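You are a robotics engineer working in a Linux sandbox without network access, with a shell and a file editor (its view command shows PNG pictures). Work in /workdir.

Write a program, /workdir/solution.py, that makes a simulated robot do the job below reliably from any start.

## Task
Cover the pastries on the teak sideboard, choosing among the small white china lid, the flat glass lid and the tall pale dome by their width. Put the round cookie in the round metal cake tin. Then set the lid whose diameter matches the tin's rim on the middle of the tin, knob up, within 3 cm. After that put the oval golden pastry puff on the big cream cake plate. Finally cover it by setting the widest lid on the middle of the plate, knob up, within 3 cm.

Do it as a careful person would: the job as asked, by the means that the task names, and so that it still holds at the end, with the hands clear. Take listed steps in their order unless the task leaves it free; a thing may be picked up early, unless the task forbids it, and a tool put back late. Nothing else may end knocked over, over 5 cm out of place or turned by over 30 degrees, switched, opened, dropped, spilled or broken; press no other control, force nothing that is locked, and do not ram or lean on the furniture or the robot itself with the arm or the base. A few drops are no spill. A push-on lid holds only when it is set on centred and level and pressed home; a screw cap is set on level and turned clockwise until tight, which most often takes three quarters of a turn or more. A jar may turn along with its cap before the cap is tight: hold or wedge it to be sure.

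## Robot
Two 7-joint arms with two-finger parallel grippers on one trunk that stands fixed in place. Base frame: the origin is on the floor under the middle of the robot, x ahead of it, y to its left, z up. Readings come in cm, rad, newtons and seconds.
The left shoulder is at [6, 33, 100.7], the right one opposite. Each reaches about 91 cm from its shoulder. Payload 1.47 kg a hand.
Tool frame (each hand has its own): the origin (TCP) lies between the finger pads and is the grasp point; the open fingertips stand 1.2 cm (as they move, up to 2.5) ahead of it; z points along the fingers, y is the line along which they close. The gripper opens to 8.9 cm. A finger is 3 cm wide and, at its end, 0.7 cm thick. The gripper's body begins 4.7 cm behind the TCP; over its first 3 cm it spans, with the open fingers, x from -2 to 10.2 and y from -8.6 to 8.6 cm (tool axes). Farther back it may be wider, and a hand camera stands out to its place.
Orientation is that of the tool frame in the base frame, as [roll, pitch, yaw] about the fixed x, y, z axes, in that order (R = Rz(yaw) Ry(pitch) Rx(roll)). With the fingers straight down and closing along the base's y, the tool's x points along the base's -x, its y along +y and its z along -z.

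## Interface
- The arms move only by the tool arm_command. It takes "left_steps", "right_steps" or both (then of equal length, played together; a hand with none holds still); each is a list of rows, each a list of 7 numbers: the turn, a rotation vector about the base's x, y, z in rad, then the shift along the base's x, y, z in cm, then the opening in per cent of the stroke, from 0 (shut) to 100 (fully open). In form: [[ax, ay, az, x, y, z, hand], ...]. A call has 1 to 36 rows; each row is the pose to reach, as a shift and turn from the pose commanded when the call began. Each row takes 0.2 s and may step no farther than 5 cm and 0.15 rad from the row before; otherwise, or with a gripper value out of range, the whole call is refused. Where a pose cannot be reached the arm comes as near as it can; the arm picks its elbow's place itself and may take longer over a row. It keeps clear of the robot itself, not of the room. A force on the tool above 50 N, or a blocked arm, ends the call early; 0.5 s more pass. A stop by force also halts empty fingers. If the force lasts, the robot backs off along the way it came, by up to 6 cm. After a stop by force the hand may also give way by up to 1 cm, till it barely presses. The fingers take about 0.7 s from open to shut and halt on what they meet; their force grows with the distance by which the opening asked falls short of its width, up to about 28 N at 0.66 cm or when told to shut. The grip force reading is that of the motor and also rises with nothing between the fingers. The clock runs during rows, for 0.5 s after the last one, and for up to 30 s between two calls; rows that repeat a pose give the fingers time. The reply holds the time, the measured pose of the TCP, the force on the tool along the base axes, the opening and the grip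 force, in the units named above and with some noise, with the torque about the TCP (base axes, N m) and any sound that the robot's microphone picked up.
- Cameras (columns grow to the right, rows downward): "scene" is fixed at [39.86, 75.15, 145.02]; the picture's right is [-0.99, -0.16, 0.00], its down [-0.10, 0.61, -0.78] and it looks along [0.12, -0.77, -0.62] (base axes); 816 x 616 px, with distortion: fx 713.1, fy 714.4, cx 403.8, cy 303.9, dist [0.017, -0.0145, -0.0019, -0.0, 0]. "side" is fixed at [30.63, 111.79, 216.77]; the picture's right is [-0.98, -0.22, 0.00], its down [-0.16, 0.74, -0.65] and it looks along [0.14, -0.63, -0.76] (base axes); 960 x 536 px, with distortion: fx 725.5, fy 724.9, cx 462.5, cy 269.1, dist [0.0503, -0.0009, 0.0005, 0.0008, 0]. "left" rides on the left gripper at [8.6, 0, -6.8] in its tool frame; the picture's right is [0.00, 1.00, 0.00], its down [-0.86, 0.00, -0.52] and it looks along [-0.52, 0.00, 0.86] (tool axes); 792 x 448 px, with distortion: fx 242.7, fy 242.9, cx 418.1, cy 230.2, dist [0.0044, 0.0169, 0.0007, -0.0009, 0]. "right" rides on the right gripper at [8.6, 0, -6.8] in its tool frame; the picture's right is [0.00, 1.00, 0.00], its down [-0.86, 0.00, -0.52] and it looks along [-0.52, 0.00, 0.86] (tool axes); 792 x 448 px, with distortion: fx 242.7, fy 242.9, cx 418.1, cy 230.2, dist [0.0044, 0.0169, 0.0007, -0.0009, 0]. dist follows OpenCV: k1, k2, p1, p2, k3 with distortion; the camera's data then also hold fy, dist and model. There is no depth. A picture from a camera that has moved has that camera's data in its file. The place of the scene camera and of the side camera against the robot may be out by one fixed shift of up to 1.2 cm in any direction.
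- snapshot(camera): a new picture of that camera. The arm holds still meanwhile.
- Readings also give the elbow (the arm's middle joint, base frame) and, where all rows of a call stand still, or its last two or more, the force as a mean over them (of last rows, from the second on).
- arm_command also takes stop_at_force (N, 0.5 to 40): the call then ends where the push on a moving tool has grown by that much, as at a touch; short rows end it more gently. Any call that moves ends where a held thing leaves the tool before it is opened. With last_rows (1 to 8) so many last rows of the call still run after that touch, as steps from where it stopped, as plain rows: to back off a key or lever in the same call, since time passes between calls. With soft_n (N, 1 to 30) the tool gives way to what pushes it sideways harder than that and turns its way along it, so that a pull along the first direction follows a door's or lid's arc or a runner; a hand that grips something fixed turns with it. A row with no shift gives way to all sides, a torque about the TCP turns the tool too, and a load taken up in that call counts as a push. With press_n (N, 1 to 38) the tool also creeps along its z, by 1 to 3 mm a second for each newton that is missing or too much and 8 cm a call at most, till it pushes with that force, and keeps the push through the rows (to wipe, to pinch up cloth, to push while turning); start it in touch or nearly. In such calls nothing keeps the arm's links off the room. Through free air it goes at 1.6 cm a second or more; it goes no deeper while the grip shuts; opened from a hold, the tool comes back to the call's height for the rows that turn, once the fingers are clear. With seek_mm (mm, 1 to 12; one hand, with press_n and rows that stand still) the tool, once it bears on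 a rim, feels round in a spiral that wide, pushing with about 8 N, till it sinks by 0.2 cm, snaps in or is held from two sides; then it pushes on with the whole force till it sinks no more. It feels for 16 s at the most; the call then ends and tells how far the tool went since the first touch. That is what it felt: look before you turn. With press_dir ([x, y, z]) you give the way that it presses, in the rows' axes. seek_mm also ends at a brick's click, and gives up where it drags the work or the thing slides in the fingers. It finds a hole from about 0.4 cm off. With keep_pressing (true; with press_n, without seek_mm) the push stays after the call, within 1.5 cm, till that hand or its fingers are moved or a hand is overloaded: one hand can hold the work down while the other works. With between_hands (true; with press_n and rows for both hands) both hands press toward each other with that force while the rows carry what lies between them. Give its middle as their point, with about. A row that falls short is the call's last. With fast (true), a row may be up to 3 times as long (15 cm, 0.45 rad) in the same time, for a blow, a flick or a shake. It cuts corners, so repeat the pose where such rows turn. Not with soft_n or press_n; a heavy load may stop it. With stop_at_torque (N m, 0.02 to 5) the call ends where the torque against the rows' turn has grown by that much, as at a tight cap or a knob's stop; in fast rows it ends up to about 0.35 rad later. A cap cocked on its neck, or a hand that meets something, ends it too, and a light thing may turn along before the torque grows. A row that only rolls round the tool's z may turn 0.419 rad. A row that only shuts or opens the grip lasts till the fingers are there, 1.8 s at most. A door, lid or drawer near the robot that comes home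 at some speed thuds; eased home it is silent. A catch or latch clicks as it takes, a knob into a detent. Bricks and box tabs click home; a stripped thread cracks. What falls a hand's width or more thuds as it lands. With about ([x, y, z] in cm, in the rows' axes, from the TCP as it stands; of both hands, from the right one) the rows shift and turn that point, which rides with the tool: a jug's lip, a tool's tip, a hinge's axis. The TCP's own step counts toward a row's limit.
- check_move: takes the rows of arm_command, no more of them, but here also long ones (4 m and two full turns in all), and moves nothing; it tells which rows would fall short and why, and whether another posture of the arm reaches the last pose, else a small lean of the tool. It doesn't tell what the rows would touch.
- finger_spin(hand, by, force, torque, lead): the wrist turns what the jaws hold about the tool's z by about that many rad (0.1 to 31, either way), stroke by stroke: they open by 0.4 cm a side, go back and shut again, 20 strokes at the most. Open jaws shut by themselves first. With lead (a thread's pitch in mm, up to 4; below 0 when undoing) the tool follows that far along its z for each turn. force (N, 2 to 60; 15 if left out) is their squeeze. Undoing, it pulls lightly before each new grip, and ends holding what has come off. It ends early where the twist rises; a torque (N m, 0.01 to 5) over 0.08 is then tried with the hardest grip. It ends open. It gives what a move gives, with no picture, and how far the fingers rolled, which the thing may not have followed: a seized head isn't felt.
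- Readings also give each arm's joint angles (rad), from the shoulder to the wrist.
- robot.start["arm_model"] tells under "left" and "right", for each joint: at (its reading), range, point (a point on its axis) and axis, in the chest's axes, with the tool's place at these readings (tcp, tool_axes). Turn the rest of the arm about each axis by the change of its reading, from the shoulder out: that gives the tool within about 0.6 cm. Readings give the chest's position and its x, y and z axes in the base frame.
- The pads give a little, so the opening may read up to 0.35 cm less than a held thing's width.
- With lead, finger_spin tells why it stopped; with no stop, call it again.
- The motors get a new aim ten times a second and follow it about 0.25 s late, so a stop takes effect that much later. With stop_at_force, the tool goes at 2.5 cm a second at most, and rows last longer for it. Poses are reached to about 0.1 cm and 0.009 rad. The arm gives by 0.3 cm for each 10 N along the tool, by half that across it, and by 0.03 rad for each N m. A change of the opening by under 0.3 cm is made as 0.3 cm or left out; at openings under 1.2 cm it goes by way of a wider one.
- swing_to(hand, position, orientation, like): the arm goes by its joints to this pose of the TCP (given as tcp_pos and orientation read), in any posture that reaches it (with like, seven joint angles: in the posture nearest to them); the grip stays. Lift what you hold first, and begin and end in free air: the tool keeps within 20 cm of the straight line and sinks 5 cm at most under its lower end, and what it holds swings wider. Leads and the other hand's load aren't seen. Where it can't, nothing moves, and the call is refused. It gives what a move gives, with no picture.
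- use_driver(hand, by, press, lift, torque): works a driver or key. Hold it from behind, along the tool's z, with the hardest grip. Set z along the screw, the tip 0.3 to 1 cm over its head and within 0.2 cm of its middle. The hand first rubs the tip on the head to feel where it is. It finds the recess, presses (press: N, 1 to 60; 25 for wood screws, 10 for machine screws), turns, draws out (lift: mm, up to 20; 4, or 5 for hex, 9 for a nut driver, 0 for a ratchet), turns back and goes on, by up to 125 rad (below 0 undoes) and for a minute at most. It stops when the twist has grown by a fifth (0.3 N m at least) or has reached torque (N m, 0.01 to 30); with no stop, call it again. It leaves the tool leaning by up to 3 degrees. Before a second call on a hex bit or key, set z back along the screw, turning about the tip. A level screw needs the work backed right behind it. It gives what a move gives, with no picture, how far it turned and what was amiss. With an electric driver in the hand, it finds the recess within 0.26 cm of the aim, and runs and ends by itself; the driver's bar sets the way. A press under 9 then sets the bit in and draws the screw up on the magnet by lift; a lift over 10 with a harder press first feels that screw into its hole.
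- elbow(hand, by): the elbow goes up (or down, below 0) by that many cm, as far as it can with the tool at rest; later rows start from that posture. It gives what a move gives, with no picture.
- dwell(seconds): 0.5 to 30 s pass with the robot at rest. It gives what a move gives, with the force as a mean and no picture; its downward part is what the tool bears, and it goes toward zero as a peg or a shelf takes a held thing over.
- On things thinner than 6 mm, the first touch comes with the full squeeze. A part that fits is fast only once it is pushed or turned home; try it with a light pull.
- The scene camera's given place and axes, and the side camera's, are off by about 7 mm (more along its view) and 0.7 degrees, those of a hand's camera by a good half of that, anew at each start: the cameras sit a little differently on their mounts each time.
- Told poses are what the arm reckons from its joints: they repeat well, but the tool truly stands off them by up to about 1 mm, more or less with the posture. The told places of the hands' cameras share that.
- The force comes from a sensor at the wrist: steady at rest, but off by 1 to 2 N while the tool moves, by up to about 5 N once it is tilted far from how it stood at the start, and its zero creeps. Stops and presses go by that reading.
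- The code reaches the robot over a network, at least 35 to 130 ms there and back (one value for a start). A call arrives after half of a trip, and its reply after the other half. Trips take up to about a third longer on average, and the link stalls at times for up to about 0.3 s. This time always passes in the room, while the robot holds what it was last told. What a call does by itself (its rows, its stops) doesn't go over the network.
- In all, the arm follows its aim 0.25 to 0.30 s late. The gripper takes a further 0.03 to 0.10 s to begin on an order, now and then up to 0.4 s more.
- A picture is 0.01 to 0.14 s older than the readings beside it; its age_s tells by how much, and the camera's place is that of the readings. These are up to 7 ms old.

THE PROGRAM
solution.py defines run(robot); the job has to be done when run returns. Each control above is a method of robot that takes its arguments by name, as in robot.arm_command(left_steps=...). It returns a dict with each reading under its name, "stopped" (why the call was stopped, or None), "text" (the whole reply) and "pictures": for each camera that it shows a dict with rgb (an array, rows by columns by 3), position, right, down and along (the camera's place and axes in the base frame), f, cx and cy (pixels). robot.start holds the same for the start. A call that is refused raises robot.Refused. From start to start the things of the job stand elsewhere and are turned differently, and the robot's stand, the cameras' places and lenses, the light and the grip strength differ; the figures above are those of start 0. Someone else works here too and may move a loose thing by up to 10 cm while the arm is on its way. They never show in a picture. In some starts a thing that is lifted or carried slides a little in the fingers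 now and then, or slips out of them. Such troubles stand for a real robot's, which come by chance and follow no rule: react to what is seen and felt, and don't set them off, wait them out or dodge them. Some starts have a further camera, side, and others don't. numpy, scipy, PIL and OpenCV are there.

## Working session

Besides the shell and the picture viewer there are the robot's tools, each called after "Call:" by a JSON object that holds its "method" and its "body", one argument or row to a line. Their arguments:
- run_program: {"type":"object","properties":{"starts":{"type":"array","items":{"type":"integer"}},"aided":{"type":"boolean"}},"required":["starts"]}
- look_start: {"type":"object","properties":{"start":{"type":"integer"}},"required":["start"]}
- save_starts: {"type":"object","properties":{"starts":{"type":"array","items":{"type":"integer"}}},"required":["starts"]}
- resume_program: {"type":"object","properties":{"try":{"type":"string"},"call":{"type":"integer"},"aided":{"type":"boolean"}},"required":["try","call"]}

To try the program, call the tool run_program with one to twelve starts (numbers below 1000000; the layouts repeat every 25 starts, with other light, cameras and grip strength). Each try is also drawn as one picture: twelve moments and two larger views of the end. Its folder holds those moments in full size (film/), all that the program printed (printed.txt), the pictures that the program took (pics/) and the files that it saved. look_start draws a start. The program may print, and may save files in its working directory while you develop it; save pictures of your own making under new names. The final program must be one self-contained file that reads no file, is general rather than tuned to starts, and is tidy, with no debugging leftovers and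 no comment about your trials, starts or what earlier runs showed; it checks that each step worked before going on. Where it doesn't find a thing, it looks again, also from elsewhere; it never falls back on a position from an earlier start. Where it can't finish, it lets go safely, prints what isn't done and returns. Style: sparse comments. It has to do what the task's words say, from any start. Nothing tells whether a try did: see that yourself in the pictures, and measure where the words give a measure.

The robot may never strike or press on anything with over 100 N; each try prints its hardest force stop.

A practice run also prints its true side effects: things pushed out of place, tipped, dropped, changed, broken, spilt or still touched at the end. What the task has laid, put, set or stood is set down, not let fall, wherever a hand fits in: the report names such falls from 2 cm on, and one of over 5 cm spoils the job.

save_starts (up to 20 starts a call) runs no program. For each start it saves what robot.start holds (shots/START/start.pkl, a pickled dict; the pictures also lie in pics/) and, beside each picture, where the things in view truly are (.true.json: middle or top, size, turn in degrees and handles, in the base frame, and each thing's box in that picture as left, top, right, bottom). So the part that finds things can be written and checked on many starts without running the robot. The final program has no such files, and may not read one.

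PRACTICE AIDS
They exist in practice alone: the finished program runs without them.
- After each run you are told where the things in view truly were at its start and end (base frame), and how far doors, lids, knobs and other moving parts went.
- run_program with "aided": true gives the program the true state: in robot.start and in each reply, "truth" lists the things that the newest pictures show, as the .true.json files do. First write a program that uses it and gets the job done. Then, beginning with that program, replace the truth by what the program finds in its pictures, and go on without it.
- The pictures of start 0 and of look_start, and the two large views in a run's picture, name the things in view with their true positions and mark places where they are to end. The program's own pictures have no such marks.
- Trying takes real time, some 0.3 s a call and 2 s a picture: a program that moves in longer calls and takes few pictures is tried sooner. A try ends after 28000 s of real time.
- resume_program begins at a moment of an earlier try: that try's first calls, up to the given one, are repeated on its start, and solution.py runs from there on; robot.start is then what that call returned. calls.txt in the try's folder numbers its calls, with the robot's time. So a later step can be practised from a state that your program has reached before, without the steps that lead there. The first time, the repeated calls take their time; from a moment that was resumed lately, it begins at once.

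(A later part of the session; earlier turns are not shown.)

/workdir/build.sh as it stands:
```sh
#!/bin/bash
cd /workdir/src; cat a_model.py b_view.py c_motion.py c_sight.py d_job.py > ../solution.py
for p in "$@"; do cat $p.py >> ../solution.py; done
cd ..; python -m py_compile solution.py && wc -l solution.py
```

```bash
cd /workdir; cat src/c_motion.py src/c_sight.py; cat src/dev.py src/aided_tail.py src/noside.py src/exp5.py src/inject.py; cat fq.sh tr.sh
```

```text
class Body:
    """The robot's readings, and moves that keep clear of the room."""

    def __init__(self, robot):
        self.robot, self.reading = robot, robot.start
        self.arms = {hand: Arm(robot.start, hand) for hand in HANDS}
        self.asked = {hand: min(self.gap(hand), STROKE) for hand in HANDS}
        self.things = known_things()
        self.room, self.hand = None, "left"

    def gap(self, hand):
        return self.reading[hand + "_finger_gap"]

    def squeeze(self, hand):
        return self.reading[hand + "_finger_force"]

    def joints(self, hand):
        return np.array(self.reading[hand + "_joint angles"])

    def bearing(self, hand, point):
        """Direction of a point from the shoulder: the heading at which the wrist is in mid range."""
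        x, y = point[:2] - self.arms[hand].points[0, :2]
        return np.arctan2(y, x)

    def pose(self, hand):
        """The measured pose, its heading counted the way round that the wrist is wound."""
        tcp, (roll, pitch, yaw) = np.array(self.reading[hand + "_tcp_pos"]), self.reading[hand + "_orientation"]
        wound = self.bearing(hand, tcp) + self.arms[hand].side * self.joints(hand)[6]
        return np.array([*tcp, wrap(roll - np.pi), -pitch, wound + wrap(yaw - wound)])

    def bulk(self, hand):
        middles, radii = self.arms[hand].spheres(self.arms[hand].forward(self.joints(hand)[None]), self.gap(hand))
        return middles[0], radii

    def solids(self, but=None):
        parts = [part for thing in self.things if thing.at is not None and thing is not but for part in thing.solids()]
        return np.r_[self.room.furniture, np.reshape(parts, (-1, 8))]

    def parked(self, hand):
        """Solids that stand for an arm when it is parked."""
        x, y, _ = HOMES[hand]
        return np.array([[x, y, 126, 0, 0, 16, 8, 0], [5, 1.1 * y, 118, 0, 0, 24, 14, 0]])

    def send(self, hand, rows, **guard):
        openings = np.full(len(rows), 100 * np.clip(self.asked[hand] / STROKE, 0, 1))
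        self.reading = self.robot.arm_command(**{hand + "_steps": np.c_[rows, openings].tolist()}, **guard)
        return self.reading["stopped"]

    def set_gap(self, hand, gap):
        self.asked[hand] = float(gap)
        self.send(hand, np.zeros((1, 6)))

    def move(self, hand, keys, stride=3.5, **guard):
        """Go through the key poses; gives the reason if the arm stopped early."""
        here = self.pose(hand)
        poses = between(np.vstack([here, keys]), stride, 0.13)
        most = 36 if np.ptp(poses[:, 5]) < 2 else 22     # rows a call, which must turn by less than half a circle
        for part in np.array_split(poses, -(-len(poses) // most)):
            turns = Rotation.from_matrix(tool_axes(part) @ tool_axes(here).T).as_rotvec()
            stopped = self.send(hand, np.c_[turns, part[:, :3] - here[:3]], **guard)
            here = self.pose(hand)
            if stopped:
                return stopped
            if np.abs((here - part[-1]) * [1, 1, 1, 10, 10, 10]).max() > 0.8:
                return "the arm fell short"
        return None

    def go(self, hand, keys, **how):
        stopped = self.move(hand, keys, **how)
        if stopped:
            raise Stuck(stopped)

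    def strain(self, hand, keys, gap, solids, lead_in=False):
        """Cost of leading the hand through key poses [path, key, pose]: closeness to solids and lack of reach."""
        arm, keys = self.arms[hand], np.concatenate([np.tile(self.pose(hand), (len(keys), 1, 1)), keys], 1)
        skip = between(keys[:, :2], 9, 0.5).shape[1] - 1 if lead_in else 0
        frames, misses = arm.follow(self.joints(hand), between(keys, 9, 0.5))
        middles, radii = arm.spheres([part[:, skip:] for part in frames], np.reshape(gap, (-1, 1)))
        clear = np.stack([(outside(*gaps) - radii.astype(np.float32)).min(-1) for gaps in self.room.gaps(middles, solids)], -1)
        close = np.maximum(0, 3.5 - clear) ** 2
        spare = arm.reach - np.linalg.norm(frames[2][:, skip:, 5] - arm.points[0], axis=-1).max(1)
        return (close.max(1).sum(1) + 2 * close.mean(1).sum(1) + 200 * np.maximum(0, -clear.min((1, 2)))
                + 10 * np.maximum(0, 1.5 - spare) ** 2 + 400 * np.maximum(0, misses[:, skip:].max(1) - 0.1) + 3 * misses.max(1))

    def travel(self, hand, goal, but=None):
        """Take the empty hand to a pose by the clearest way with two turning points."""
        here, (middles, radii) = self.pose(hand), self.bulk(other(hand))
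        keep = radii > 1.9
        solids = np.r_[self.solids(but), np.c_[middles, 0 * middles[:, :2], radii + 1, radii + 1, 0 * radii][keep][::2]]

        def keys(trials):
            shares = np.array([[1 / 3], [2 / 3]])
            vias = here + shares * (goal - here) + trials.reshape(-1, 2, 6)
            vias[..., 2] = np.maximum(vias[..., 2], TOP + 10)
            return np.concatenate([vias, np.tile(goal, (len(trials), 1, 1))], 1)

        def cost(trials):
            legs = np.diff(keys(trials), axis=1, prepend=np.tile(here, (len(trials), 1, 1)))
            rows = np.maximum(np.linalg.norm(legs[..., :3], axis=-1) / 3.5, np.linalg.norm(legs[..., 3:], axis=-1) / 0.13)
            return self.strain(hand, keys(trials), self.gap(hand), solids) + 0.3 * rows.sum(1)

        reach = np.tile([14, 14, 12, 0.1, 0.5, 0.6], 2)
        best, value = search(cost, -reach, reach, usual=0, size=64)
        if value > 2 * HOPELESS:
            raise Stuck(f"no clear way for the {hand} hand")
        self.go(hand, keys(best[None])[0])

    def park(self, hand):
        """Draw a hand back beside its shoulder, out of the other's way."""
        home, here = HOMES[hand], self.pose(hand)
        if np.linalg.norm(here[:3] - home) < 12:
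            return

        def cost(trials):
            effort = np.linalg.norm(trials[:, :3] - home, axis=1) + 3 * np.abs(trials[:, 3:] - here[3:]).sum(1)
            return self.strain(hand, trials[:, None], self.gap(hand), self.solids(), lead_in=True) + effort

        self.travel(hand, search(cost, [*home - 6, 0, -0.2, -2.8], [*home + 6, 0, 0.5, 2.8], size=48)[0])

    def take_up(self, hand):
        self.park(other(hand))
        self.hand = hand

    def watch(self, point, height):
        """Bring a hand camera to look down on a point from about this height, its picture lying along the sideboard."""
        def cost(hand, trials):
            tool, solids = tool_axes(trials), np.r_[self.solids(), self.parked(other(hand))]
            ray = point - trials[:, :3] - tool @ [8.6, 0, -6.8]
            aim = (ray * (tool @ [-0.28, 0, 0.96])).sum(1) / np.linalg.norm(ray, axis=1)
            view = 600 * (1 - aim) + 25 * (ray[:, :2] ** 2).sum(1) / height ** 2 + 0.2 * (ray[:, 2] + height) ** 2
            return (self.strain(hand, trials[:, None], self.gap(hand), solids, lead_in=True) + view
                    + 12 * (trials[:, 5] - self.room.heading) ** 2)

        low, high = [*point + [-35, -25, height - 22], 0, 0, -2.5], [*point + [5, 25, height], 0, 0.9, 2.5]
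        plans = {hand: search(lambda trials: cost(hand, trials), low, high, size=64, rounds=6) for hand in HANDS}
        hand = min(HANDS, key=lambda hand: plans[hand][1] + 25 * (hand != self.hand))
        self.take_up(hand)
        self.travel(hand, plans[hand][0])


def other(hand):
    return HANDS[hand == "left"]


class Sight(Body):
    """Finds the room and the things in it."""

    def __init__(self, robot):
        super().__init__(robot)
        self.cameras = [camera for camera in robot.start["pictures"] if camera not in HANDS]
        self.gains = {camera: white_balance(picture) for camera, picture in robot.start["pictures"].items()}
        self.errors = {camera: np.zeros(3) for camera in self.gains}
        self.trust, self.held = dict.fromkeys(HANDS, 0.4), None

    def view(self, camera, picture=None):
        view = View(picture or self.robot.snapshot(camera=camera)["pictures"][camera], self.gains[camera])
        if camera in HANDS:
            if self.trust[camera] < 0.85 and not self.held:
                self.align_with_fingers(camera, view)
            view.eye += tool_axes(self.pose(camera)) @ self.errors[camera]
        else:
            view.eye += self.errors[camera]
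        for hand in HANDS:
            middles, radii = self.bulk(hand)
            view.blank(middles, radii + (0.1 if hand == camera else 1))
        return view

    def align_with_fingers(self, hand, view):
        """Learn how a hand's camera sits on its mount from where it sees the fingers."""
        pose, gap, layer = self.pose(hand), self.gap(hand), view.layer("black")
        finger = across(FINGER, 0.075, 5) + [0, gap / 2, fingertip(gap)]
        points = np.r_[finger, finger * [1, -1, 1]]

        def cost(errors):
            return 0.02 * (errors ** 2).sum(1) - view.match(layer, (points - errors[:, None, None]) @ tool_axes(pose).T + pose[:3])

        error, value = search(cost, [-1.3] * 3, [1.3] * 3, size=192, rounds=7)
        if -value > self.trust[hand]:
            self.errors[hand], self.trust[hand] = error, -value

    def align_with_things(self, camera, view):
        """Learn the error of a fixed camera from the things that a hand's camera has placed."""
        layers = {thing: view.layer(thing.colour) for thing in self.things if thing.at is not None}

        def cost(errors, slack):
            shifts = np.c_[errors, np.zeros((len(errors), 4))]
            return -sum(view.likeness(layer, thing, thing.state() - shifts, slack) for thing, layer in layers.items())

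        rough, _ = search(lambda errors: cost(errors, 0.9), [-3.5] * 3, [3.5] * 3)
        self.errors[camera], _ = search(lambda errors: cost(errors, 0), rough - 1.5, rough + 1.5, size=64, rounds=5)
        view.eye += self.errors[camera]

    def find_room(self, views):
        """Match the furniture's edges; a trial gives the sideboard's middle, and its heading in degrees."""
        layers = [(view, view.layer(kind), edges) for view in views for kind, edges in LANDMARKS.items()]

        def cost(trials, spread, count):
            turns = Rotation.from_euler("z", -trials[:, 2:], degrees=True).as_matrix()[:, None]
            middles = bundle(trials[:, 0], trials[:, 1], TOP)[:, None, None]
            return -sum(len(edges) * view.match(layer, (across(edges, spread, count) - MIDDLE) @ turns + middles)
                        for view, layer, edges in layers)

        if self.room:
            best = np.array([*self.room.to_base(MIDDLE)[:2], np.degrees(self.room.heading)])
        else:
            best, _ = search(lambda trials: cost(trials, 3, 4), [35, -55, -65], [90, 55, 65], size=2048, rounds=3)
        for spread in (1, 0.3):
            reach = spread * np.array([6, 9, 7])
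            best, _ = search(lambda trials: cost(trials, spread, 10), best - reach, best + reach)
        heading = np.radians(best[2])
        self.room = Room(*best[:2] - Rotation.from_euler("z", heading).apply(MIDDLE)[:2], heading)

    def resting(self, thing, trials):
        """The states in which the thing comes to rest at these places: level, or leaning on another thing.

        The heights and leans of the trials are corrections, which count only where it may lie askew.
        """
        rests, radius = np.zeros((len(trials), 7)), thing.radius
        for under in self.things:
            if (thing.pinch and not under.lost and under not in (thing, self.held and self.held.thing)
                    and under.radius > max(4, 0.8 * radius) and (thing.at is None or under.at[2] < thing.at[2] + 0.5)):
                x, y = (under.at[:2] - trials[:, :2]).T
                away, rise = np.hypot(x, y) + 1e-6, under.seat(thing)[2] - TOP
                hollow = thing.height > 3
                pivot = (away ** 2 + radius ** 2 - under.radius ** 2) / (2 * away) if hollow else away - under.radius
                slope = np.where(pivot < 0, 0, np.minimum(rise / (radius + np.abs(pivot)), 0.8))
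                height, angle = np.where(pivot < 0, rise, radius * slope), np.arcsin(slope)
                higher = (pivot < (0.9 * radius if thing.knob else 0)) & (height > rests[:, 2])
                rests[higher] = bundle(0, 0, height, 0, angle * y / away, -angle * x / away, 0)[higher]
        states = trials + rests + [0, 0, TOP, 0, 0, 0, 0]
        level = (np.hypot(rests[:, 4], rests[:, 5]) == 0) & (not thing.tumbled())
        states[level] -= trials[level] * [0, 0, 1, 0, 1, 1, 0]
        states[:, 2] = np.maximum(states[:, 2], TOP + radius * np.sin(np.hypot(states[:, 4], states[:, 5])))
        return states

    def guesses(self, thing):
        """Trials spread over the sideboard, or round the thing's last place."""
        yaws = np.arange(4 if thing.oval else 1) * np.pi / 4
        depth, along, yaw = (part.ravel() for part in np.meshgrid(np.arange(2, 46), np.arange(88), yaws))
        trials = np.c_[self.room.to_base(bundle(depth, along, 0)), bundle(yaw, 0, 0, 1)]
        return trials if thing.lost else trials[np.linalg.norm(trials[:, :2] - thing.at[:2], axis=1) < 12]

    def fit(self, thing, views, measure=False):
        """The state in which the thing is seen best, how well, and how well it is seen at its last place."""
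        alike = [thing.colour] if thing.colour == "golden" or thing.tumbled() else ["grey", "pale"]
        rivals = [item for item in self.things if item is not thing and not item.lost and not item.floor
                  and (item.colour in alike or self.held and item is self.held.thing)]
        layers = [view.layer(thing.colour, rivals) for view in views]

        def cost(trials, slack=0):
            states = self.resting(thing, trials)
            seen = np.array([view.likeness(layer, thing, states, slack) for view, layer in zip(views, layers)])
            walls = self.room.gaps(states[:, :3] + [0, 0, thing.height], self.room.furniture[:2])
            buried = sum((upright < 0) * np.maximum(0, thing.radius - 2.5 - level) for level, upright in walls)
            return ((trials * [0, 0, 0.1, 0, 1, 1, 0]) ** 2).sum(1) + 0.1 * buried - (seen * np.abs(seen)).sum(0)

        def refined(trial):
            leaning = self.resting(thing, trial[None] + [0, 0, 0, 0, 0.01, 0, 0])[0, 4:6].any()
            reach = np.array([1.5, 1.5, 2 * leaning, 0.5 * thing.oval, 0.2 * leaning, 0.2 * leaning, 0.08 * measure])
            return search(cost, trial - reach, trial + reach, trial, size=8 * np.count_nonzero(reach) ** 2 + 16, rounds=6)

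        fits, before, doubt = [], 0, np.array([0.35, 0.35, 0, 0, 0, 0, 0])
        if thing.at is not None:
            last = thing.state() * [1, 1, 0, 1, 0, 0, 1]
            last[4:6] = 0 if thing.lost else thing.lean - self.resting(thing, last[None])[0, 4:6]
            fits, before = [refined(last)], search(cost, last - doubt, last + doubt, size=16, rounds=1)[1]
            if thing.lost and thing.tumbled():
                reach = np.array([10, 10, 1, 0, 0.4, 0.4, 0])
                fits.append(refined(search(lambda trials: cost(trials, 0.7), last - reach, last + reach, size=768)[0]))
        if thing.lost or fits[0][1] > -0.3 * len(views):
            trials = self.guesses(thing)
            rough = cost(trials, 0.45 + 0.05 * thing.radius) if len(trials) else []
            for _ in range(min(4, len(trials))):
                peak = trials[rough.argmin()]
                rough[np.linalg.norm(trials[:, :2] - peak[:2], axis=1) < 2.5] = np.inf
                fits.append(refined(peak))
        best, value = min(fits, key=lambda fit: fit[1])
        return self.resting(thing, best[None])[0], *np.sqrt(np.maximum(0, [-value, -before]))

    def find(self, thing, views, measure=False):
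        """Update where the thing lies, and if asked its width; False if it is not seen."""
        state, clearness, _ = self.fit(thing, views, measure)
        if clearness > SEEN:
            thing.settle(state)
            if measure:
                thing.width = 2 * thing.rings[0][1] * state[6]
        return clearness > SEEN

    def check(self, thing, views):
        """Update the place of a thing that may be half hidden, but only if it is seen better elsewhere; gives its shift."""
        (state, clearness, before), place = self.fit(thing, views), thing.at
        least, lead = (0.2, 0.1) if len(views) > 1 and thing.colour == "grey" else (0.45, 0.2)
        if clearness > max(least, before + lead):
            thing.settle(state)
        return np.linalg.norm(thing.at - place)

    def check_others(self, thing, views):
        """Check all other things that lie in the open; gives the largest shift."""
        known, shifts = [item for item in self.things if not item.lost], [0]
        for item in known:
            hidden = any(cover.at[2] + cover.height > item.at[2] + item.height
                         and np.linalg.norm((cover.at - item.at)[:2]) < cover.radius - 2 for cover in known)
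            if item is not thing and not hidden:
                shifts.append(self.check(item, views))
        return max(shifts)

    def views(self):
        return [self.view(camera) for camera in (self.hand, *self.cameras)]

    def seek(self, thing, measure=False):
        """Look for a thing over the whole sideboard, from one place after another."""
        thing.lost = True
        stations = [] if thing.at is None else [np.append(self.room.from_base(thing.at)[:2], TOP)]
        for station in stations + [MIDDLE + shift for shift in ([0, 0, 0], [0, -20, 0], [0, 25, 0], [12, -5, 0])]:
            try:
                self.watch(self.room.to_base(station), 34)
            except Stuck:
                continue
            if self.find(thing, self.views(), measure):
                return True
        return False

    def survey(self):
        """Find the room and the things in the first pictures, then measure them from above."""
        first = {camera: self.view(camera, picture) for camera, picture in self.robot.start["pictures"].items()}
        self.find_room(first.values())
        for thing in reversed(self.things):
            self.find(thing, first.values())
        middle = np.mean([thing.at for thing in self.things if thing.floor and not thing.lost] or [self.room.to_base(MIDDLE)], 0)
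        self.hand = min(HANDS, key=lambda hand: np.linalg.norm(middle - self.arms[hand].points[0]))
        self.watch(self.room.to_base(MIDDLE), 38)
        above = self.view(self.hand)
        missing = [thing for thing in reversed(self.things) if not self.find(thing, [above], measure=True)]
        for camera in self.cameras:
            self.align_with_things(camera, first[camera])
        self.find_room([above, *first.values()])
        for thing in missing:
            self.seek(thing, measure=True)


# ---- development only ----
import pickle, time, builtins
np.set_printoptions(precision=2, suppress=True, linewidth=200)
ARM_MODEL = {'left': {'at': [0.8676, -0.30264, -0.21555, 1.80868, -0.06336, 1.62909, -2.48378], 'range': [[-3.05433, 3.05433], [-2.02458, 2.05949], [-3.05433, 3.05433], [-0.05236, 3.15905], [-3.05433, 3.05433], [-1.65806, 3.10669], [-3.05433, 3.05433]], 'point': [[6.0, 33.0, 0.0], [6.0, 33.0, 0.0], [0.35, 39.66, 27.97], [4.38, 36.65, 29.5], [31.38, 16.41, 39.21], [31.38, 16.41, 39.21], [37.39, 11.76, 29.5]], 'axis': [[0.0, 0.0, -1.0], [0.7628, 0.6466, 0.0], [0.1927, -0.2273, -0.9546], [0.6132, 0.7874, -0.0637], [-0.7899, 0.6104, -0.058], [0.6115, 0.7913, -0.0005], [0.0005, 0.0003, 1.0]], 'slides': [False, False, False, False, False, False, False], 'tcp': [37.38, 11.76, 14.52], 'tool_axes': [[-1.0, 0.0001, 0.0005], [0.0001, 1.0, -0.0003], [-0.0005, -0.0003, -1.0]]}, 'right': {'at': [0.98489, -0.48014, -0.33982, 2.03331, -0.15446, 1.56486, -2.45987], 'range': [[-3.05433, 3.05433], [-2.02458, 2.05949], [-3.05433, 3.05433], [-0.05236, 3.15905], [-3.05433, 3.05433], [-1.65806, 3.10669], [-3.05433, 3.05433]], 'point': [[6.0, -33.0, 0.0], [6.0, -33.0, 0.0], [-1.48, -44.28, 25.99], [2.4, -41.59, 28.27], [29.78, -20.9, 35.73], [29.78, -20.9, 35.73], [35.68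, -16.11, 26.03]], 'axis': [[0.0, 0.0, 1.0], [-0.8332, 0.553, 0.0], [-0.2554, -0.3849, 0.8869], [-0.6221, 0.7677, 0.154], [0.7764, 0.6303, -0.0059], [-0.6303, 0.7764, 0.0002], [-0.0001, 0.0002, -1.0]], 'slides': [False, False, False, False, False, False, False], 'tcp': [35.68, -16.11, 11.05], 'tool_axes': [[-1.0, -0.0002, 0.0001], [-0.0002, 1.0, 0.0002], [-0.0001, 0.0002, -1.0]]}}
TRUE = {"cookie": "cashew cookie", "puff": "curry puff", "tin": "round cake tin", "plate": "cake plate", "glass lid": "glass pot lid", "dome": "cake dome", "china lid": "china mug lid"}
TRUTH, LOG = {}, []
def print(*a):
    builtins.print(*a, file=open("trace.txt", "a"))
    if str(a[0])[:4] in ("Tryi", "Stop", "DRAW", "SEEK", "DROP"): builtins.print(*a)
class Spy:
    def __init__(self, robot):
        self.robot, self.start, self.Refused, self.n = robot, dict(robot.start), robot.Refused, 0
        if "arm_model" not in self.start:
            self.start.update(arm_model=ARM_MODEL, pictures={})
            for c in ("scene", "left", "right"): self.start["pictures"][c] = self.snapshot(camera=c)["pictures"][c]
        if NO_SIDE: self.start["pictures"] = {c: p for c, p in self.start["pictures"].items() if c != "side"}
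        self.note(robot.start)
    def note(self, reply):
        for t in reply.get("truth") or []: TRUTH[t["name"]] = t
        return reply
    def snapshot(self, **k):
        self.n += 1
        return self.note(self.robot.snapshot(**k))
    def arm_command(self, **k):
        self.n += 1
        return self.robot.arm_command(**k)
def wrap_(cls, name):
    def deco(f):
        old = getattr(cls, name)
        setattr(cls, name, lambda self, *a, **k: f(old, self, *a, **k))
    return deco
@wrap_(Body, "send")
def _(old, self, hand, rows, **g):
    stopped = old(self, hand, rows, **g); r, p = self.reading, self.pose(hand)
    print(f"#{self.robot.n} {r['time']:.1f} {hand[0]} n{len(rows)} {p[:3]} {np.degrees(p[3:]).round()} F{r[hand + '_force']} gap {r[hand + '_finger_gap']} {r[hand + '_finger_force']}N {(stopped or '')[8:110]} {r.get('heard') or ''}")
    return stopped
@wrap_(Sight, "view")
def _(old, self, camera, picture=None):
    start = picture is not None
    picture = picture or self.robot.snapshot(camera=camera)["pictures"][camera]
    LOG.append(dict(cam=camera, n=self.robot.n, start=start, pic={k: v for k, v in picture.items() if k != "rgb"}, held=self.held and self.held.thing.name, truth=dict(TRUTH), errors=dict(self.errors), room=self.room and (*self.room.corner[:2], self.room.heading),
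                    known={t.name: (t.at is not None and t.state(), t.lost) for t in self.things}, reading={k: v for k, v in self.reading.items() if k not in ("pictures", "truth", "arm_model")}))
    pickle.dump(LOG, open("views.pkl", "wb"))
    return old(self, camera, picture)
@wrap_(Sight, "fit")
def _(old, self, thing, views, measure=False):
    t0 = time.process_time(); s, c, b = old(self, thing, views, measure); t = TRUTH.get(TRUE[thing.name])
    print(f"   FIT {thing.name} v{len(views)} #{self.robot.n} {c:.2f} (was {b:.2f}) {s[:3]} yaw {np.degrees(s[3]):.0f} lean {np.degrees(s[4:6]).round()} moved {thing.at is not None and np.linalg.norm(s[:3] - thing.at):.1f}",
          f"err {np.linalg.norm((s[:3] + tipping(s[4:6]) @ [0, 0, t['size'][2] / 2]) - t['centre']):.1f} tilt {t['tilt']}" if t else "", f"cpu {time.process_time() - t0:.1f}")
    return s, c, b
@wrap_(Sight, "seek")
def _(old, self, thing, measure=False):
    print("SEEK", thing.name); return old(self, thing, measure)
@wrap_(Job, "draw_out")
def _(old, self, thing, goal):
    print("DRAW", thing.name, thing.at, goal); return old(self, thing, goal)
@wrap_(Sight, "survey")
def _(old, self):
    old(self); print("ROOM", self.room.corner, np.degrees(self.room.heading).round(1), self.errors, self.trust, [t.width and round(t.width, 1) for t in self.things])
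_run = run
def run(robot):
    _run(Spy(robot))
NO_SIDE = False


_plan = Job.plan_grip
def plan_grip(self, hand, thing, goal, path, size):
    t0 = time.process_time(); g, v = _plan(self, hand, thing, goal, path, size)
    print(f"PLAN {thing.name} {hand} cost {v:.1f} hd {np.degrees(g.heading):.0f} tilt {np.degrees(g.tilt):.0f} roll {np.degrees(g.roll):.0f} swing {np.degrees(g.swing):.0f} shy {g.shy:.1f} short {g.short:.1f} aside {g.aside[:2]} span {g.span:.1f} skew {np.degrees(wrap(2 * (g.heading - thing.yaw)) / 2):.0f} V {np.array([p[0][:2] - thing.at[:2] for p in path[1:3]]).ravel().round(1)} H {self.arch(thing, path[-1][0], goal).round()} cpu {time.process_time() - t0:.2f}")
    if v > 40:
        keys = np.stack([self.pose(hand), g.hover(), g.pose(thing.at), *(g.pose(*p) for p in path), *self.way_over(g, g.pose(*path[-1]), path[-1][0], goal)])[None]
        arm = self.arms[hand]; skip = between(keys[:, :2], 9, .5).shape[1] - 1; P = between(keys, 9, .5)
        fr, miss = arm.follow(self.joints(hand), P); mid, rad = arm.spheres([f[:, skip:] for f in fr], np.reshape(thing.opening(g.heading), (1, 1))); out = []
        for i, gp in enumerate(self.room.gaps(mid, self.solids(thing))):
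            c = (outside(*gp) - rad)[0]; k = np.unravel_index(c.argmin(), c.shape)
            if c.min() < 1.5: out.append(f"s{i}:{c.min():.1f}@{k[0]}/b{k[1]}")
        print("PLAN    binds", *out, "miss", miss[0, skip:].max().round(2), "@", miss[0, skip:].argmax(), "of", P.shape[1] - skip)
    return g, v
Job.plan_grip = plan_grip

_choose = Job.choose_grip
def choose_grip(self, thing, goal):
    g, v = _choose(self, thing, goal); print(f"CHOSE {thing.name} {g.hand[0]}{v:.0f}" + "!" * bool(g.shaky())); return g, v
Job.choose_grip = choose_grip
NO_SIDE = True


# development only: set the glass lid deep against the blind first
_survey = Job.survey
def survey(self):
    _survey(self)
    lid = self.things[5]
    k = int(abs(self.robot.start["left_tcp_pos"][0]) * 100) % 3
    for u in (35.0, [36.0, 36.3, 36.2][k]):
        goal = self.room.to_base([u, [31.7, 35.5, 38][k], TOP])
        grip, cost = self.choose_grip(lid, lid.at + [0, 0, 0.01])
        grip.shy = 0.6 if u == 35 else 1.0
        if self.approach(grip):
            self.lift(grip, [lid.at + [0, 0, 1.5], goal + [0, 0, 1.0]])
            self.lower(grip, grip.pose(goal)[2]); self.release()
        self.find(lid, self.views()); print("DRAWN", self.room.from_base(lid.at), TRUTH[TRUE[lid.name]]["centre"])
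Job.survey = survey
NO_SIDE = True


# development only: let each thing go once on its way, to practise the recovery
DROP = {}
_send = Body.send
def send(self, hand, rows, **guard):
    grip = self.held
    if not DROP:
        rng = np.random.default_rng(int(abs(self.robot.start["left_tcp_pos"][0]) * 1000) + SALT)
        DROP.update({n: rng.uniform(*r) for n, r in {"cookie": (6, 24), "glass lid": (15, 52), "puff": (15, 68), "dome": (14, 62)}.items()})
        DROP.update(zip(list(DROP), PLACES.get(self.robot.start['left_tcp_pos'][0], [])))
    if grip and self.holds(grip) and DROP[grip.thing.name] < 999 and not guard:
        gone = np.cumsum(np.linalg.norm(np.diff(rows[:, 3:], axis=0, prepend=np.zeros((1, 3))), axis=1))
        if gone[-1] > DROP[grip.thing.name]:
            k = int(np.argmax(gone > DROP[grip.thing.name])); DROP[grip.thing.name] = 9999
            rows = np.r_[rows, [rows[-1]] * 3][:k + 3]; op = np.full(len(rows), self.asked[hand] / STROKE * 100); op[k:] = min(100, (self.gap(hand) + 0.9) / STROKE * 100)
            self.reading = self.robot.arm_command(**{hand + "_steps": np.c_[rows, op].tolist()})
            print("DROP", grip.thing.name, self.held_at(grip)); _send(self, hand, np.zeros((1, 6)))
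            return "the held thing left the tool"
        DROP[grip.thing.name] -= gone[-1]
    return _send(self, hand, rows, **guard)
Body.send = send
SALT = 0
PLACES = {37.38: [9999, 9999, 40.0, 36.0], 37.65: [9999, 9999, 68.0, 62.0], 36.12: [12.0, 30.0, 22.0, 28.0], 38.24: [9999, 9999, 55.0, 48.0]}
#!/bin/bash
export OMP_NUM_THREADS=1 OPENBLAS_NUM_THREADS=1
cd /workdir; python fake.py -q "$@" $(seq 0 12) > /tmp/f1.txt 2>&1 & python fake.py -q "$@" $(seq 13 24) > /tmp/f2.txt 2>&1; wait; cat /tmp/f1.txt /tmp/f2.txt | paste - - | sed 's/  */ /g; s/\t//; s/glass lid/gl/g; s/cookie/ck/g; s/[(),'"'"']/ /g; s/  */ /g'
#!/bin/bash
# short digest of a trace
for r in "$@"; do echo "== $r"; awk '/^CHOSE/ || /^DROP/ || /^Try/ || /^Stop/ || /^DRAW/ || /^SEEK/ {print substr($0,1,130)} /FIT/ { m=0; for(i=1;i<=NF;i++){ if($i=="moved") m=$(i+1); } c=0; for(i=1;i<=NF;i++) if($i=="(was") c=$(i-1); if (m>1.5 && c>0.33 && $0 !~ /#0 /) print substr($0,1,150) } /^#/ { if (($0 ~ /gap/) && ($0 ~ / n1 /) ) { g=$0; sub(/.*gap /,"",g); split(g,a," "); f=a[2]+0; if (f>1.5) print $1, "close", a[1], a[2] } if ($0 ~ /left the|blocked|fell|above 50|exceed/) print substr($0,1,170) }' runs/$r/trace.txt; done
```

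```bash
cd /workdir; time ./fq.sh -m 1 2>&1 | tail -40
```

```text
== 0 t=141 cpu=11 furn 2.2 0 b0 gl t52 thing 0.5 dome arm 10.6 brink 6.9 puff roof 1.0 over 0.7 gl plate side 1.5 dome tin ck l10 | ck l24 | gl l14 | gl l3 | puff l13 | puff l25! | CLEAR puff 6 | puff l27! | puff l9 | dome l1 | dome l0 |
== 1 t=117 cpu=7 furn 0.7 1 b20 puff t74 thing 1.1 tin arm 9.5 brink 5.4 ck roof 1.0 over 0.6 gl plate side 1.6 dome tin ck l25 | ck l10 | gl l14 | gl l6 | puff l10 | puff l30 | dome l0 | dome l0 |
== 2 t=149 cpu=16 furn 1.2 0 b0 gl t50 thing -0.1 dome arm 13.5 brink 6.9 puff roof 1.0 over 0.7 gl plate side 1.5 dome tin ck l17 | ck l71 | gl l29 | gl l8 | puff l36! | CLEAR puff 7 | puff l36! | puff l44! | CLEAR puff 5 | puff r24 | puff l10 | dome l1 | dome l0 |
== 3 t=140 cpu=10 furn 1.8 2 b9 puff t89 thing 0.7 dome arm 12.4 brink 6.9 puff roof 1.1 over 0.6 gl plate side 1.0 dome tin ck l10 | ck l21 | gl l15 | gl l5 | puff l24 | puff l31! | CLEAR puff 8 | puff l34! | puff l5 | dome l3 | dome l0 |
== 4 t=130 cpu=10 furn -0.4 2 b8 - t0 thing 0.8 gl arm 10.4 brink 5.2 ck roof 1.0 over 1.1 gl plate side 1.7 dome tin ck l16 | ck l11 | gl l13 | gl l14 | puff l10 | puff l41! | CLEAR puff 6 | puff l41! | puff l7 | dome l0 | dome l0 |
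== 5 t=111 cpu=9 furn 1.1 0 b0 gl t45 held thing 1.1 tin arm 16.9 brink 3.5 ck roof 1.1 over 0.6 gl plate side 1.3 dome tin ck l12 | ck l9 | gl l12 | gl l8 | puff l41! | CLEAR puff 7 | puff l41! | puff l15 | dome l2 | dome l0 |
== 6 t=112 cpu=6 furn 1.5 0 b0 gl t50 held thing 0.0 dome arm 13.6 brink 10.3 ck roof 1.1 over 0.8 gl plate side 1.7 dome tin ck l18 | ck l40 | gl l14 | gl l5 | puff l12 | puff l10 | dome l0 | dome l0 |
== 7 t=133 cpu=11 furn 0.5 1 b5 puff t72 thing 1.1 tin arm 12.3 brink 6.1 ck roof 1.1 over 0.8 gl plate side 1.8 dome tin ck l11 | ck l10 | gl l13 | gl l6 | puff l32! | CLEAR puff 6 | puff l26! | puff l45! | CLEAR puff 10 | puff l39! | puff l6 | dome l2 | dome l0 |
== 8 t=137 cpu=17 furn -0.0 1 b15 puff t72 thing -0.3 dome arm 12.9 brink 6.9 puff roof 1.0 over 1.3 gl plate side 1.5 dome tin ck l10 | ck l59 | gl l12 | gl l8 | puff l40! | CLEAR puff 8 | puff l38! | puff r175! | CLEAR puff 12 | puff l106! | puff l9 | dome l1 | dome l0 |
== 9 t=128 cpu=10 furn 0.0 3 b5 - t0 thing 0.1 dome arm 7.7 brink 5.8 ck roof 1.0 over 0.7 gl plate side 1.9 dome tin ck l19 | ck l19 | gl l13 | gl l8 | puff l23 | puff l45! | CLEAR puff 9 | puff l47! | puff l6 | dome l0 | dome l0 |
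== 10 t=113 cpu=21 furn 0.2 0 b0 gl t46 thing 1.0 tin arm 24.1 brink 6.9 puff roof 0.8 over 1.4 gl plate side 1.4 dome tin ck r66 | ck r58 | gl r45! | CLEAR gl 4 | gl r33 | gl r20 | puff r78! | CLEAR puff 7 | puff r84! | puff r43! | CLEAR puff 0 | dome r1 | dome r1 |
== 11 t=134 cpu=9 furn -0.2 0 b0 gl t51 held thing 1.1 tin arm 17.4 brink 4.3 ck roof 0.1 over 2.1 gl plate side 0.9 gl tin ck l34 | ck l11 | gl l13 | gl l25! | CLEAR gl 4 | gl l34 | gl l3 | puff l37! | CLEAR puff 6 | puff l38! | puff l11 | dome l2 | dome l0 |
== 12 t=134 cpu=17 furn -0.6 0 b0 gl t56 held thing 0.6 tin arm 11.4 brink 8.6 puff roof 0.1 over 2.1 gl plate side 0.9 gl tin ck l43 | ck l81 | gl l15 | gl l110! | CLEAR gl 7 | gl l131! | gl l5 | puff l9 | puff l21 | dome l1 | dome l0 |
== 13 t=109 cpu=6 furn 1.1 0 b0 gl t43 thing 1.1 tin arm 10.4 brink 4.9 ck roof 1.0 over 0.8 gl plate side 0.8 dome tin ck l19 | ck l9 | gl l13 | gl l8 | puff l14 | puff l16 | dome l0 | dome l0 |
== 14 t=146 cpu=11 furn -0.1 2 b5 - t0 thing 0.7 tin arm 4.3 brink 6.9 puff roof 1.1 over 0.6 gl plate side 1.9 dome tin ck l11 | ck l31 | gl l15 | gl l4 | puff l16 | puff l51! | CLEAR puff 6 | puff l51! | puff l11 | dome l1 | dome l0 |
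== 15 t=146 cpu=12 furn -0.2 0 b10 gl t47 held thing 1.1 tin arm 14.7 brink 6.1 ck roof 0.1 over 2.1 gl plate side 0.9 gl tin ck l36 | ck l10 | gl l13 | gl l35! | CLEAR gl 6 | gl l45! | gl l3 | puff l20! | CLEAR puff 5 | puff l17! | puff l19! | CLEAR puff 5 | puff l18! | puff l8 | dome l3 | dome l0 |
== 16 t=112 cpu=6 furn 1.5 0 b0 gl t49 held thing 1.1 tin arm 11.9 brink 6.5 ck roof 1.1 over 0.6 gl plate side 1.6 dome tin ck l28 | ck l10 | gl l13 | gl l6 | puff l16 | puff l23 | dome l2 | dome l0 |
== 17 t=145 cpu=15 furn 0.3 1 b15 puff t81 thing 1.1 tin arm 8.0 brink 7.1 puff roof 1.1 over 0.8 gl plate side 1.5 dome tin ck l10 | ck l20 | gl l15 | gl l3 | puff l34! | CLEAR puff 7 | puff l34! | puff l65! | CLEAR puff 10 | puff l63! | puff l9 | dome l1 | dome l0 |
== 18 t=129 cpu=16 furn -0.5 0 b10 gl t49 held thing 0.1 tin arm 13.2 brink 10.5 puff roof 0.1 over 1.6 gl plate side 1.0 gl tin ck l10 | ck l39 | gl l14 | gl l94! | CLEAR gl 6 | gl l118! | gl l4 | puff l25! | CLEAR puff 7 | puff l41! | puff l20 | dome l1 | dome l0 |
== 19 t=50 cpu=72 furn 4.9 0 b0 gl t36 thing -0.0 dome arm 19.5 brink 9.0 ck ck l37 | ck l86 | gl l37 | gl l225! | CLEAR gl 5 | gl l235! | Trying again: the gl is out of reach | gl l232! | CLEAR gl 5 | gl l215! | Trying again: the gl is out of reach | gl l236! | CLEAR gl 5 | gl l215! | Trying again: the gl is out of reach | gl l242! | CLEAR gl 5 | gl l215! | Trying again: the gl is out of reach | gl l242! | CLEAR gl 5 | gl l215! | Trying again: the gl is out of reach | gl l242! | CLEAR gl 5 | gl l215! | Trying again: the gl is out of reach | gl l242! | CLEAR gl 5 | gl l215! | Trying again: the gl is out of reach | gl l242! | CLEAR gl 5 | gl l215! | Trying again: the gl is out of reach | gl l242! | CLEAR gl 5 | gl l215! | Trying again: the gl is out of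 reach | gl l242! | CLEAR gl 5 | gl l215! | Trying again: the gl is out of reach | STUCK the gl could not be brought to the tin |
== 20 t=132 cpu=11 furn 1.0 0 b20 gl t48 thing 0.1 dome arm 6.1 brink 3.3 ck roof 1.1 over 0.6 gl plate side 1.8 dome tin ck l29 | ck l10 | gl l13 | gl l8 | puff l16 | puff l59! | CLEAR puff 10 | puff l62! | puff l6 | dome l2 | dome l0 |
== 21 t=111 cpu=9 furn 1.0 0 b0 gl t47 thing 1.1 tin arm 5.2 brink 4.9 ck roof 1.0 over 0.8 gl plate side 1.8 dome tin ck l27 | ck l10 | gl l14 | gl l9 | puff l32! | CLEAR puff 9 | puff l31! | puff l14 | dome l0 | dome l0 |
== 22 t=119 cpu=10 furn 1.0 0 b0 gl t49 held thing 1.1 tin arm 13.9 brink 6.0 ck roof 1.0 over 1.4 gl plate side 1.1 dome tin ck l11 | ck l12 | gl l14 | gl l10 | puff l41! | CLEAR puff 9 | puff l43! | puff l12 | dome l1 | dome l0 |
== 23 t=146 cpu=20 furn -0.6 2 b9 - t0 thing 1.1 tin arm 8.0 brink 7.0 puff roof 0.1 over 2.1 gl plate side 1.0 gl tin ck l11 | ck l14 | gl l12 | gl l84! | CLEAR gl 6 | gl l97! | gl l4 | puff l54! | CLEAR puff 8 | puff l57! | puff l49! | CLEAR puff 6 | puff l51! | puff l7 | dome l1 | dome l0 |
== 24 t=133 cpu=8 furn 2.2 0 b20 gl t49 held thing 1.1 tin arm 12.5 brink 3.7 ck roof 1.1 over 0.6 gl plate side 1.6 dome tin ck l27 | ck l10 | gl l13 | gl l4 | puff l8 | puff l34! | CLEAR puff 3 | puff l35! | puff l9 | dome l0 | dome l0 |
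real	3m20.313s
user	5m49.316s
sys	0m2.403s
```

```bash
cd /workdir; cp -r src bak/src_027; ./build.sh dev aided_tail noside; ls runs | tail -5
```

```text
1232 solution.py
026_start310
026_start311
026_start315
026_start318
027_start308
```

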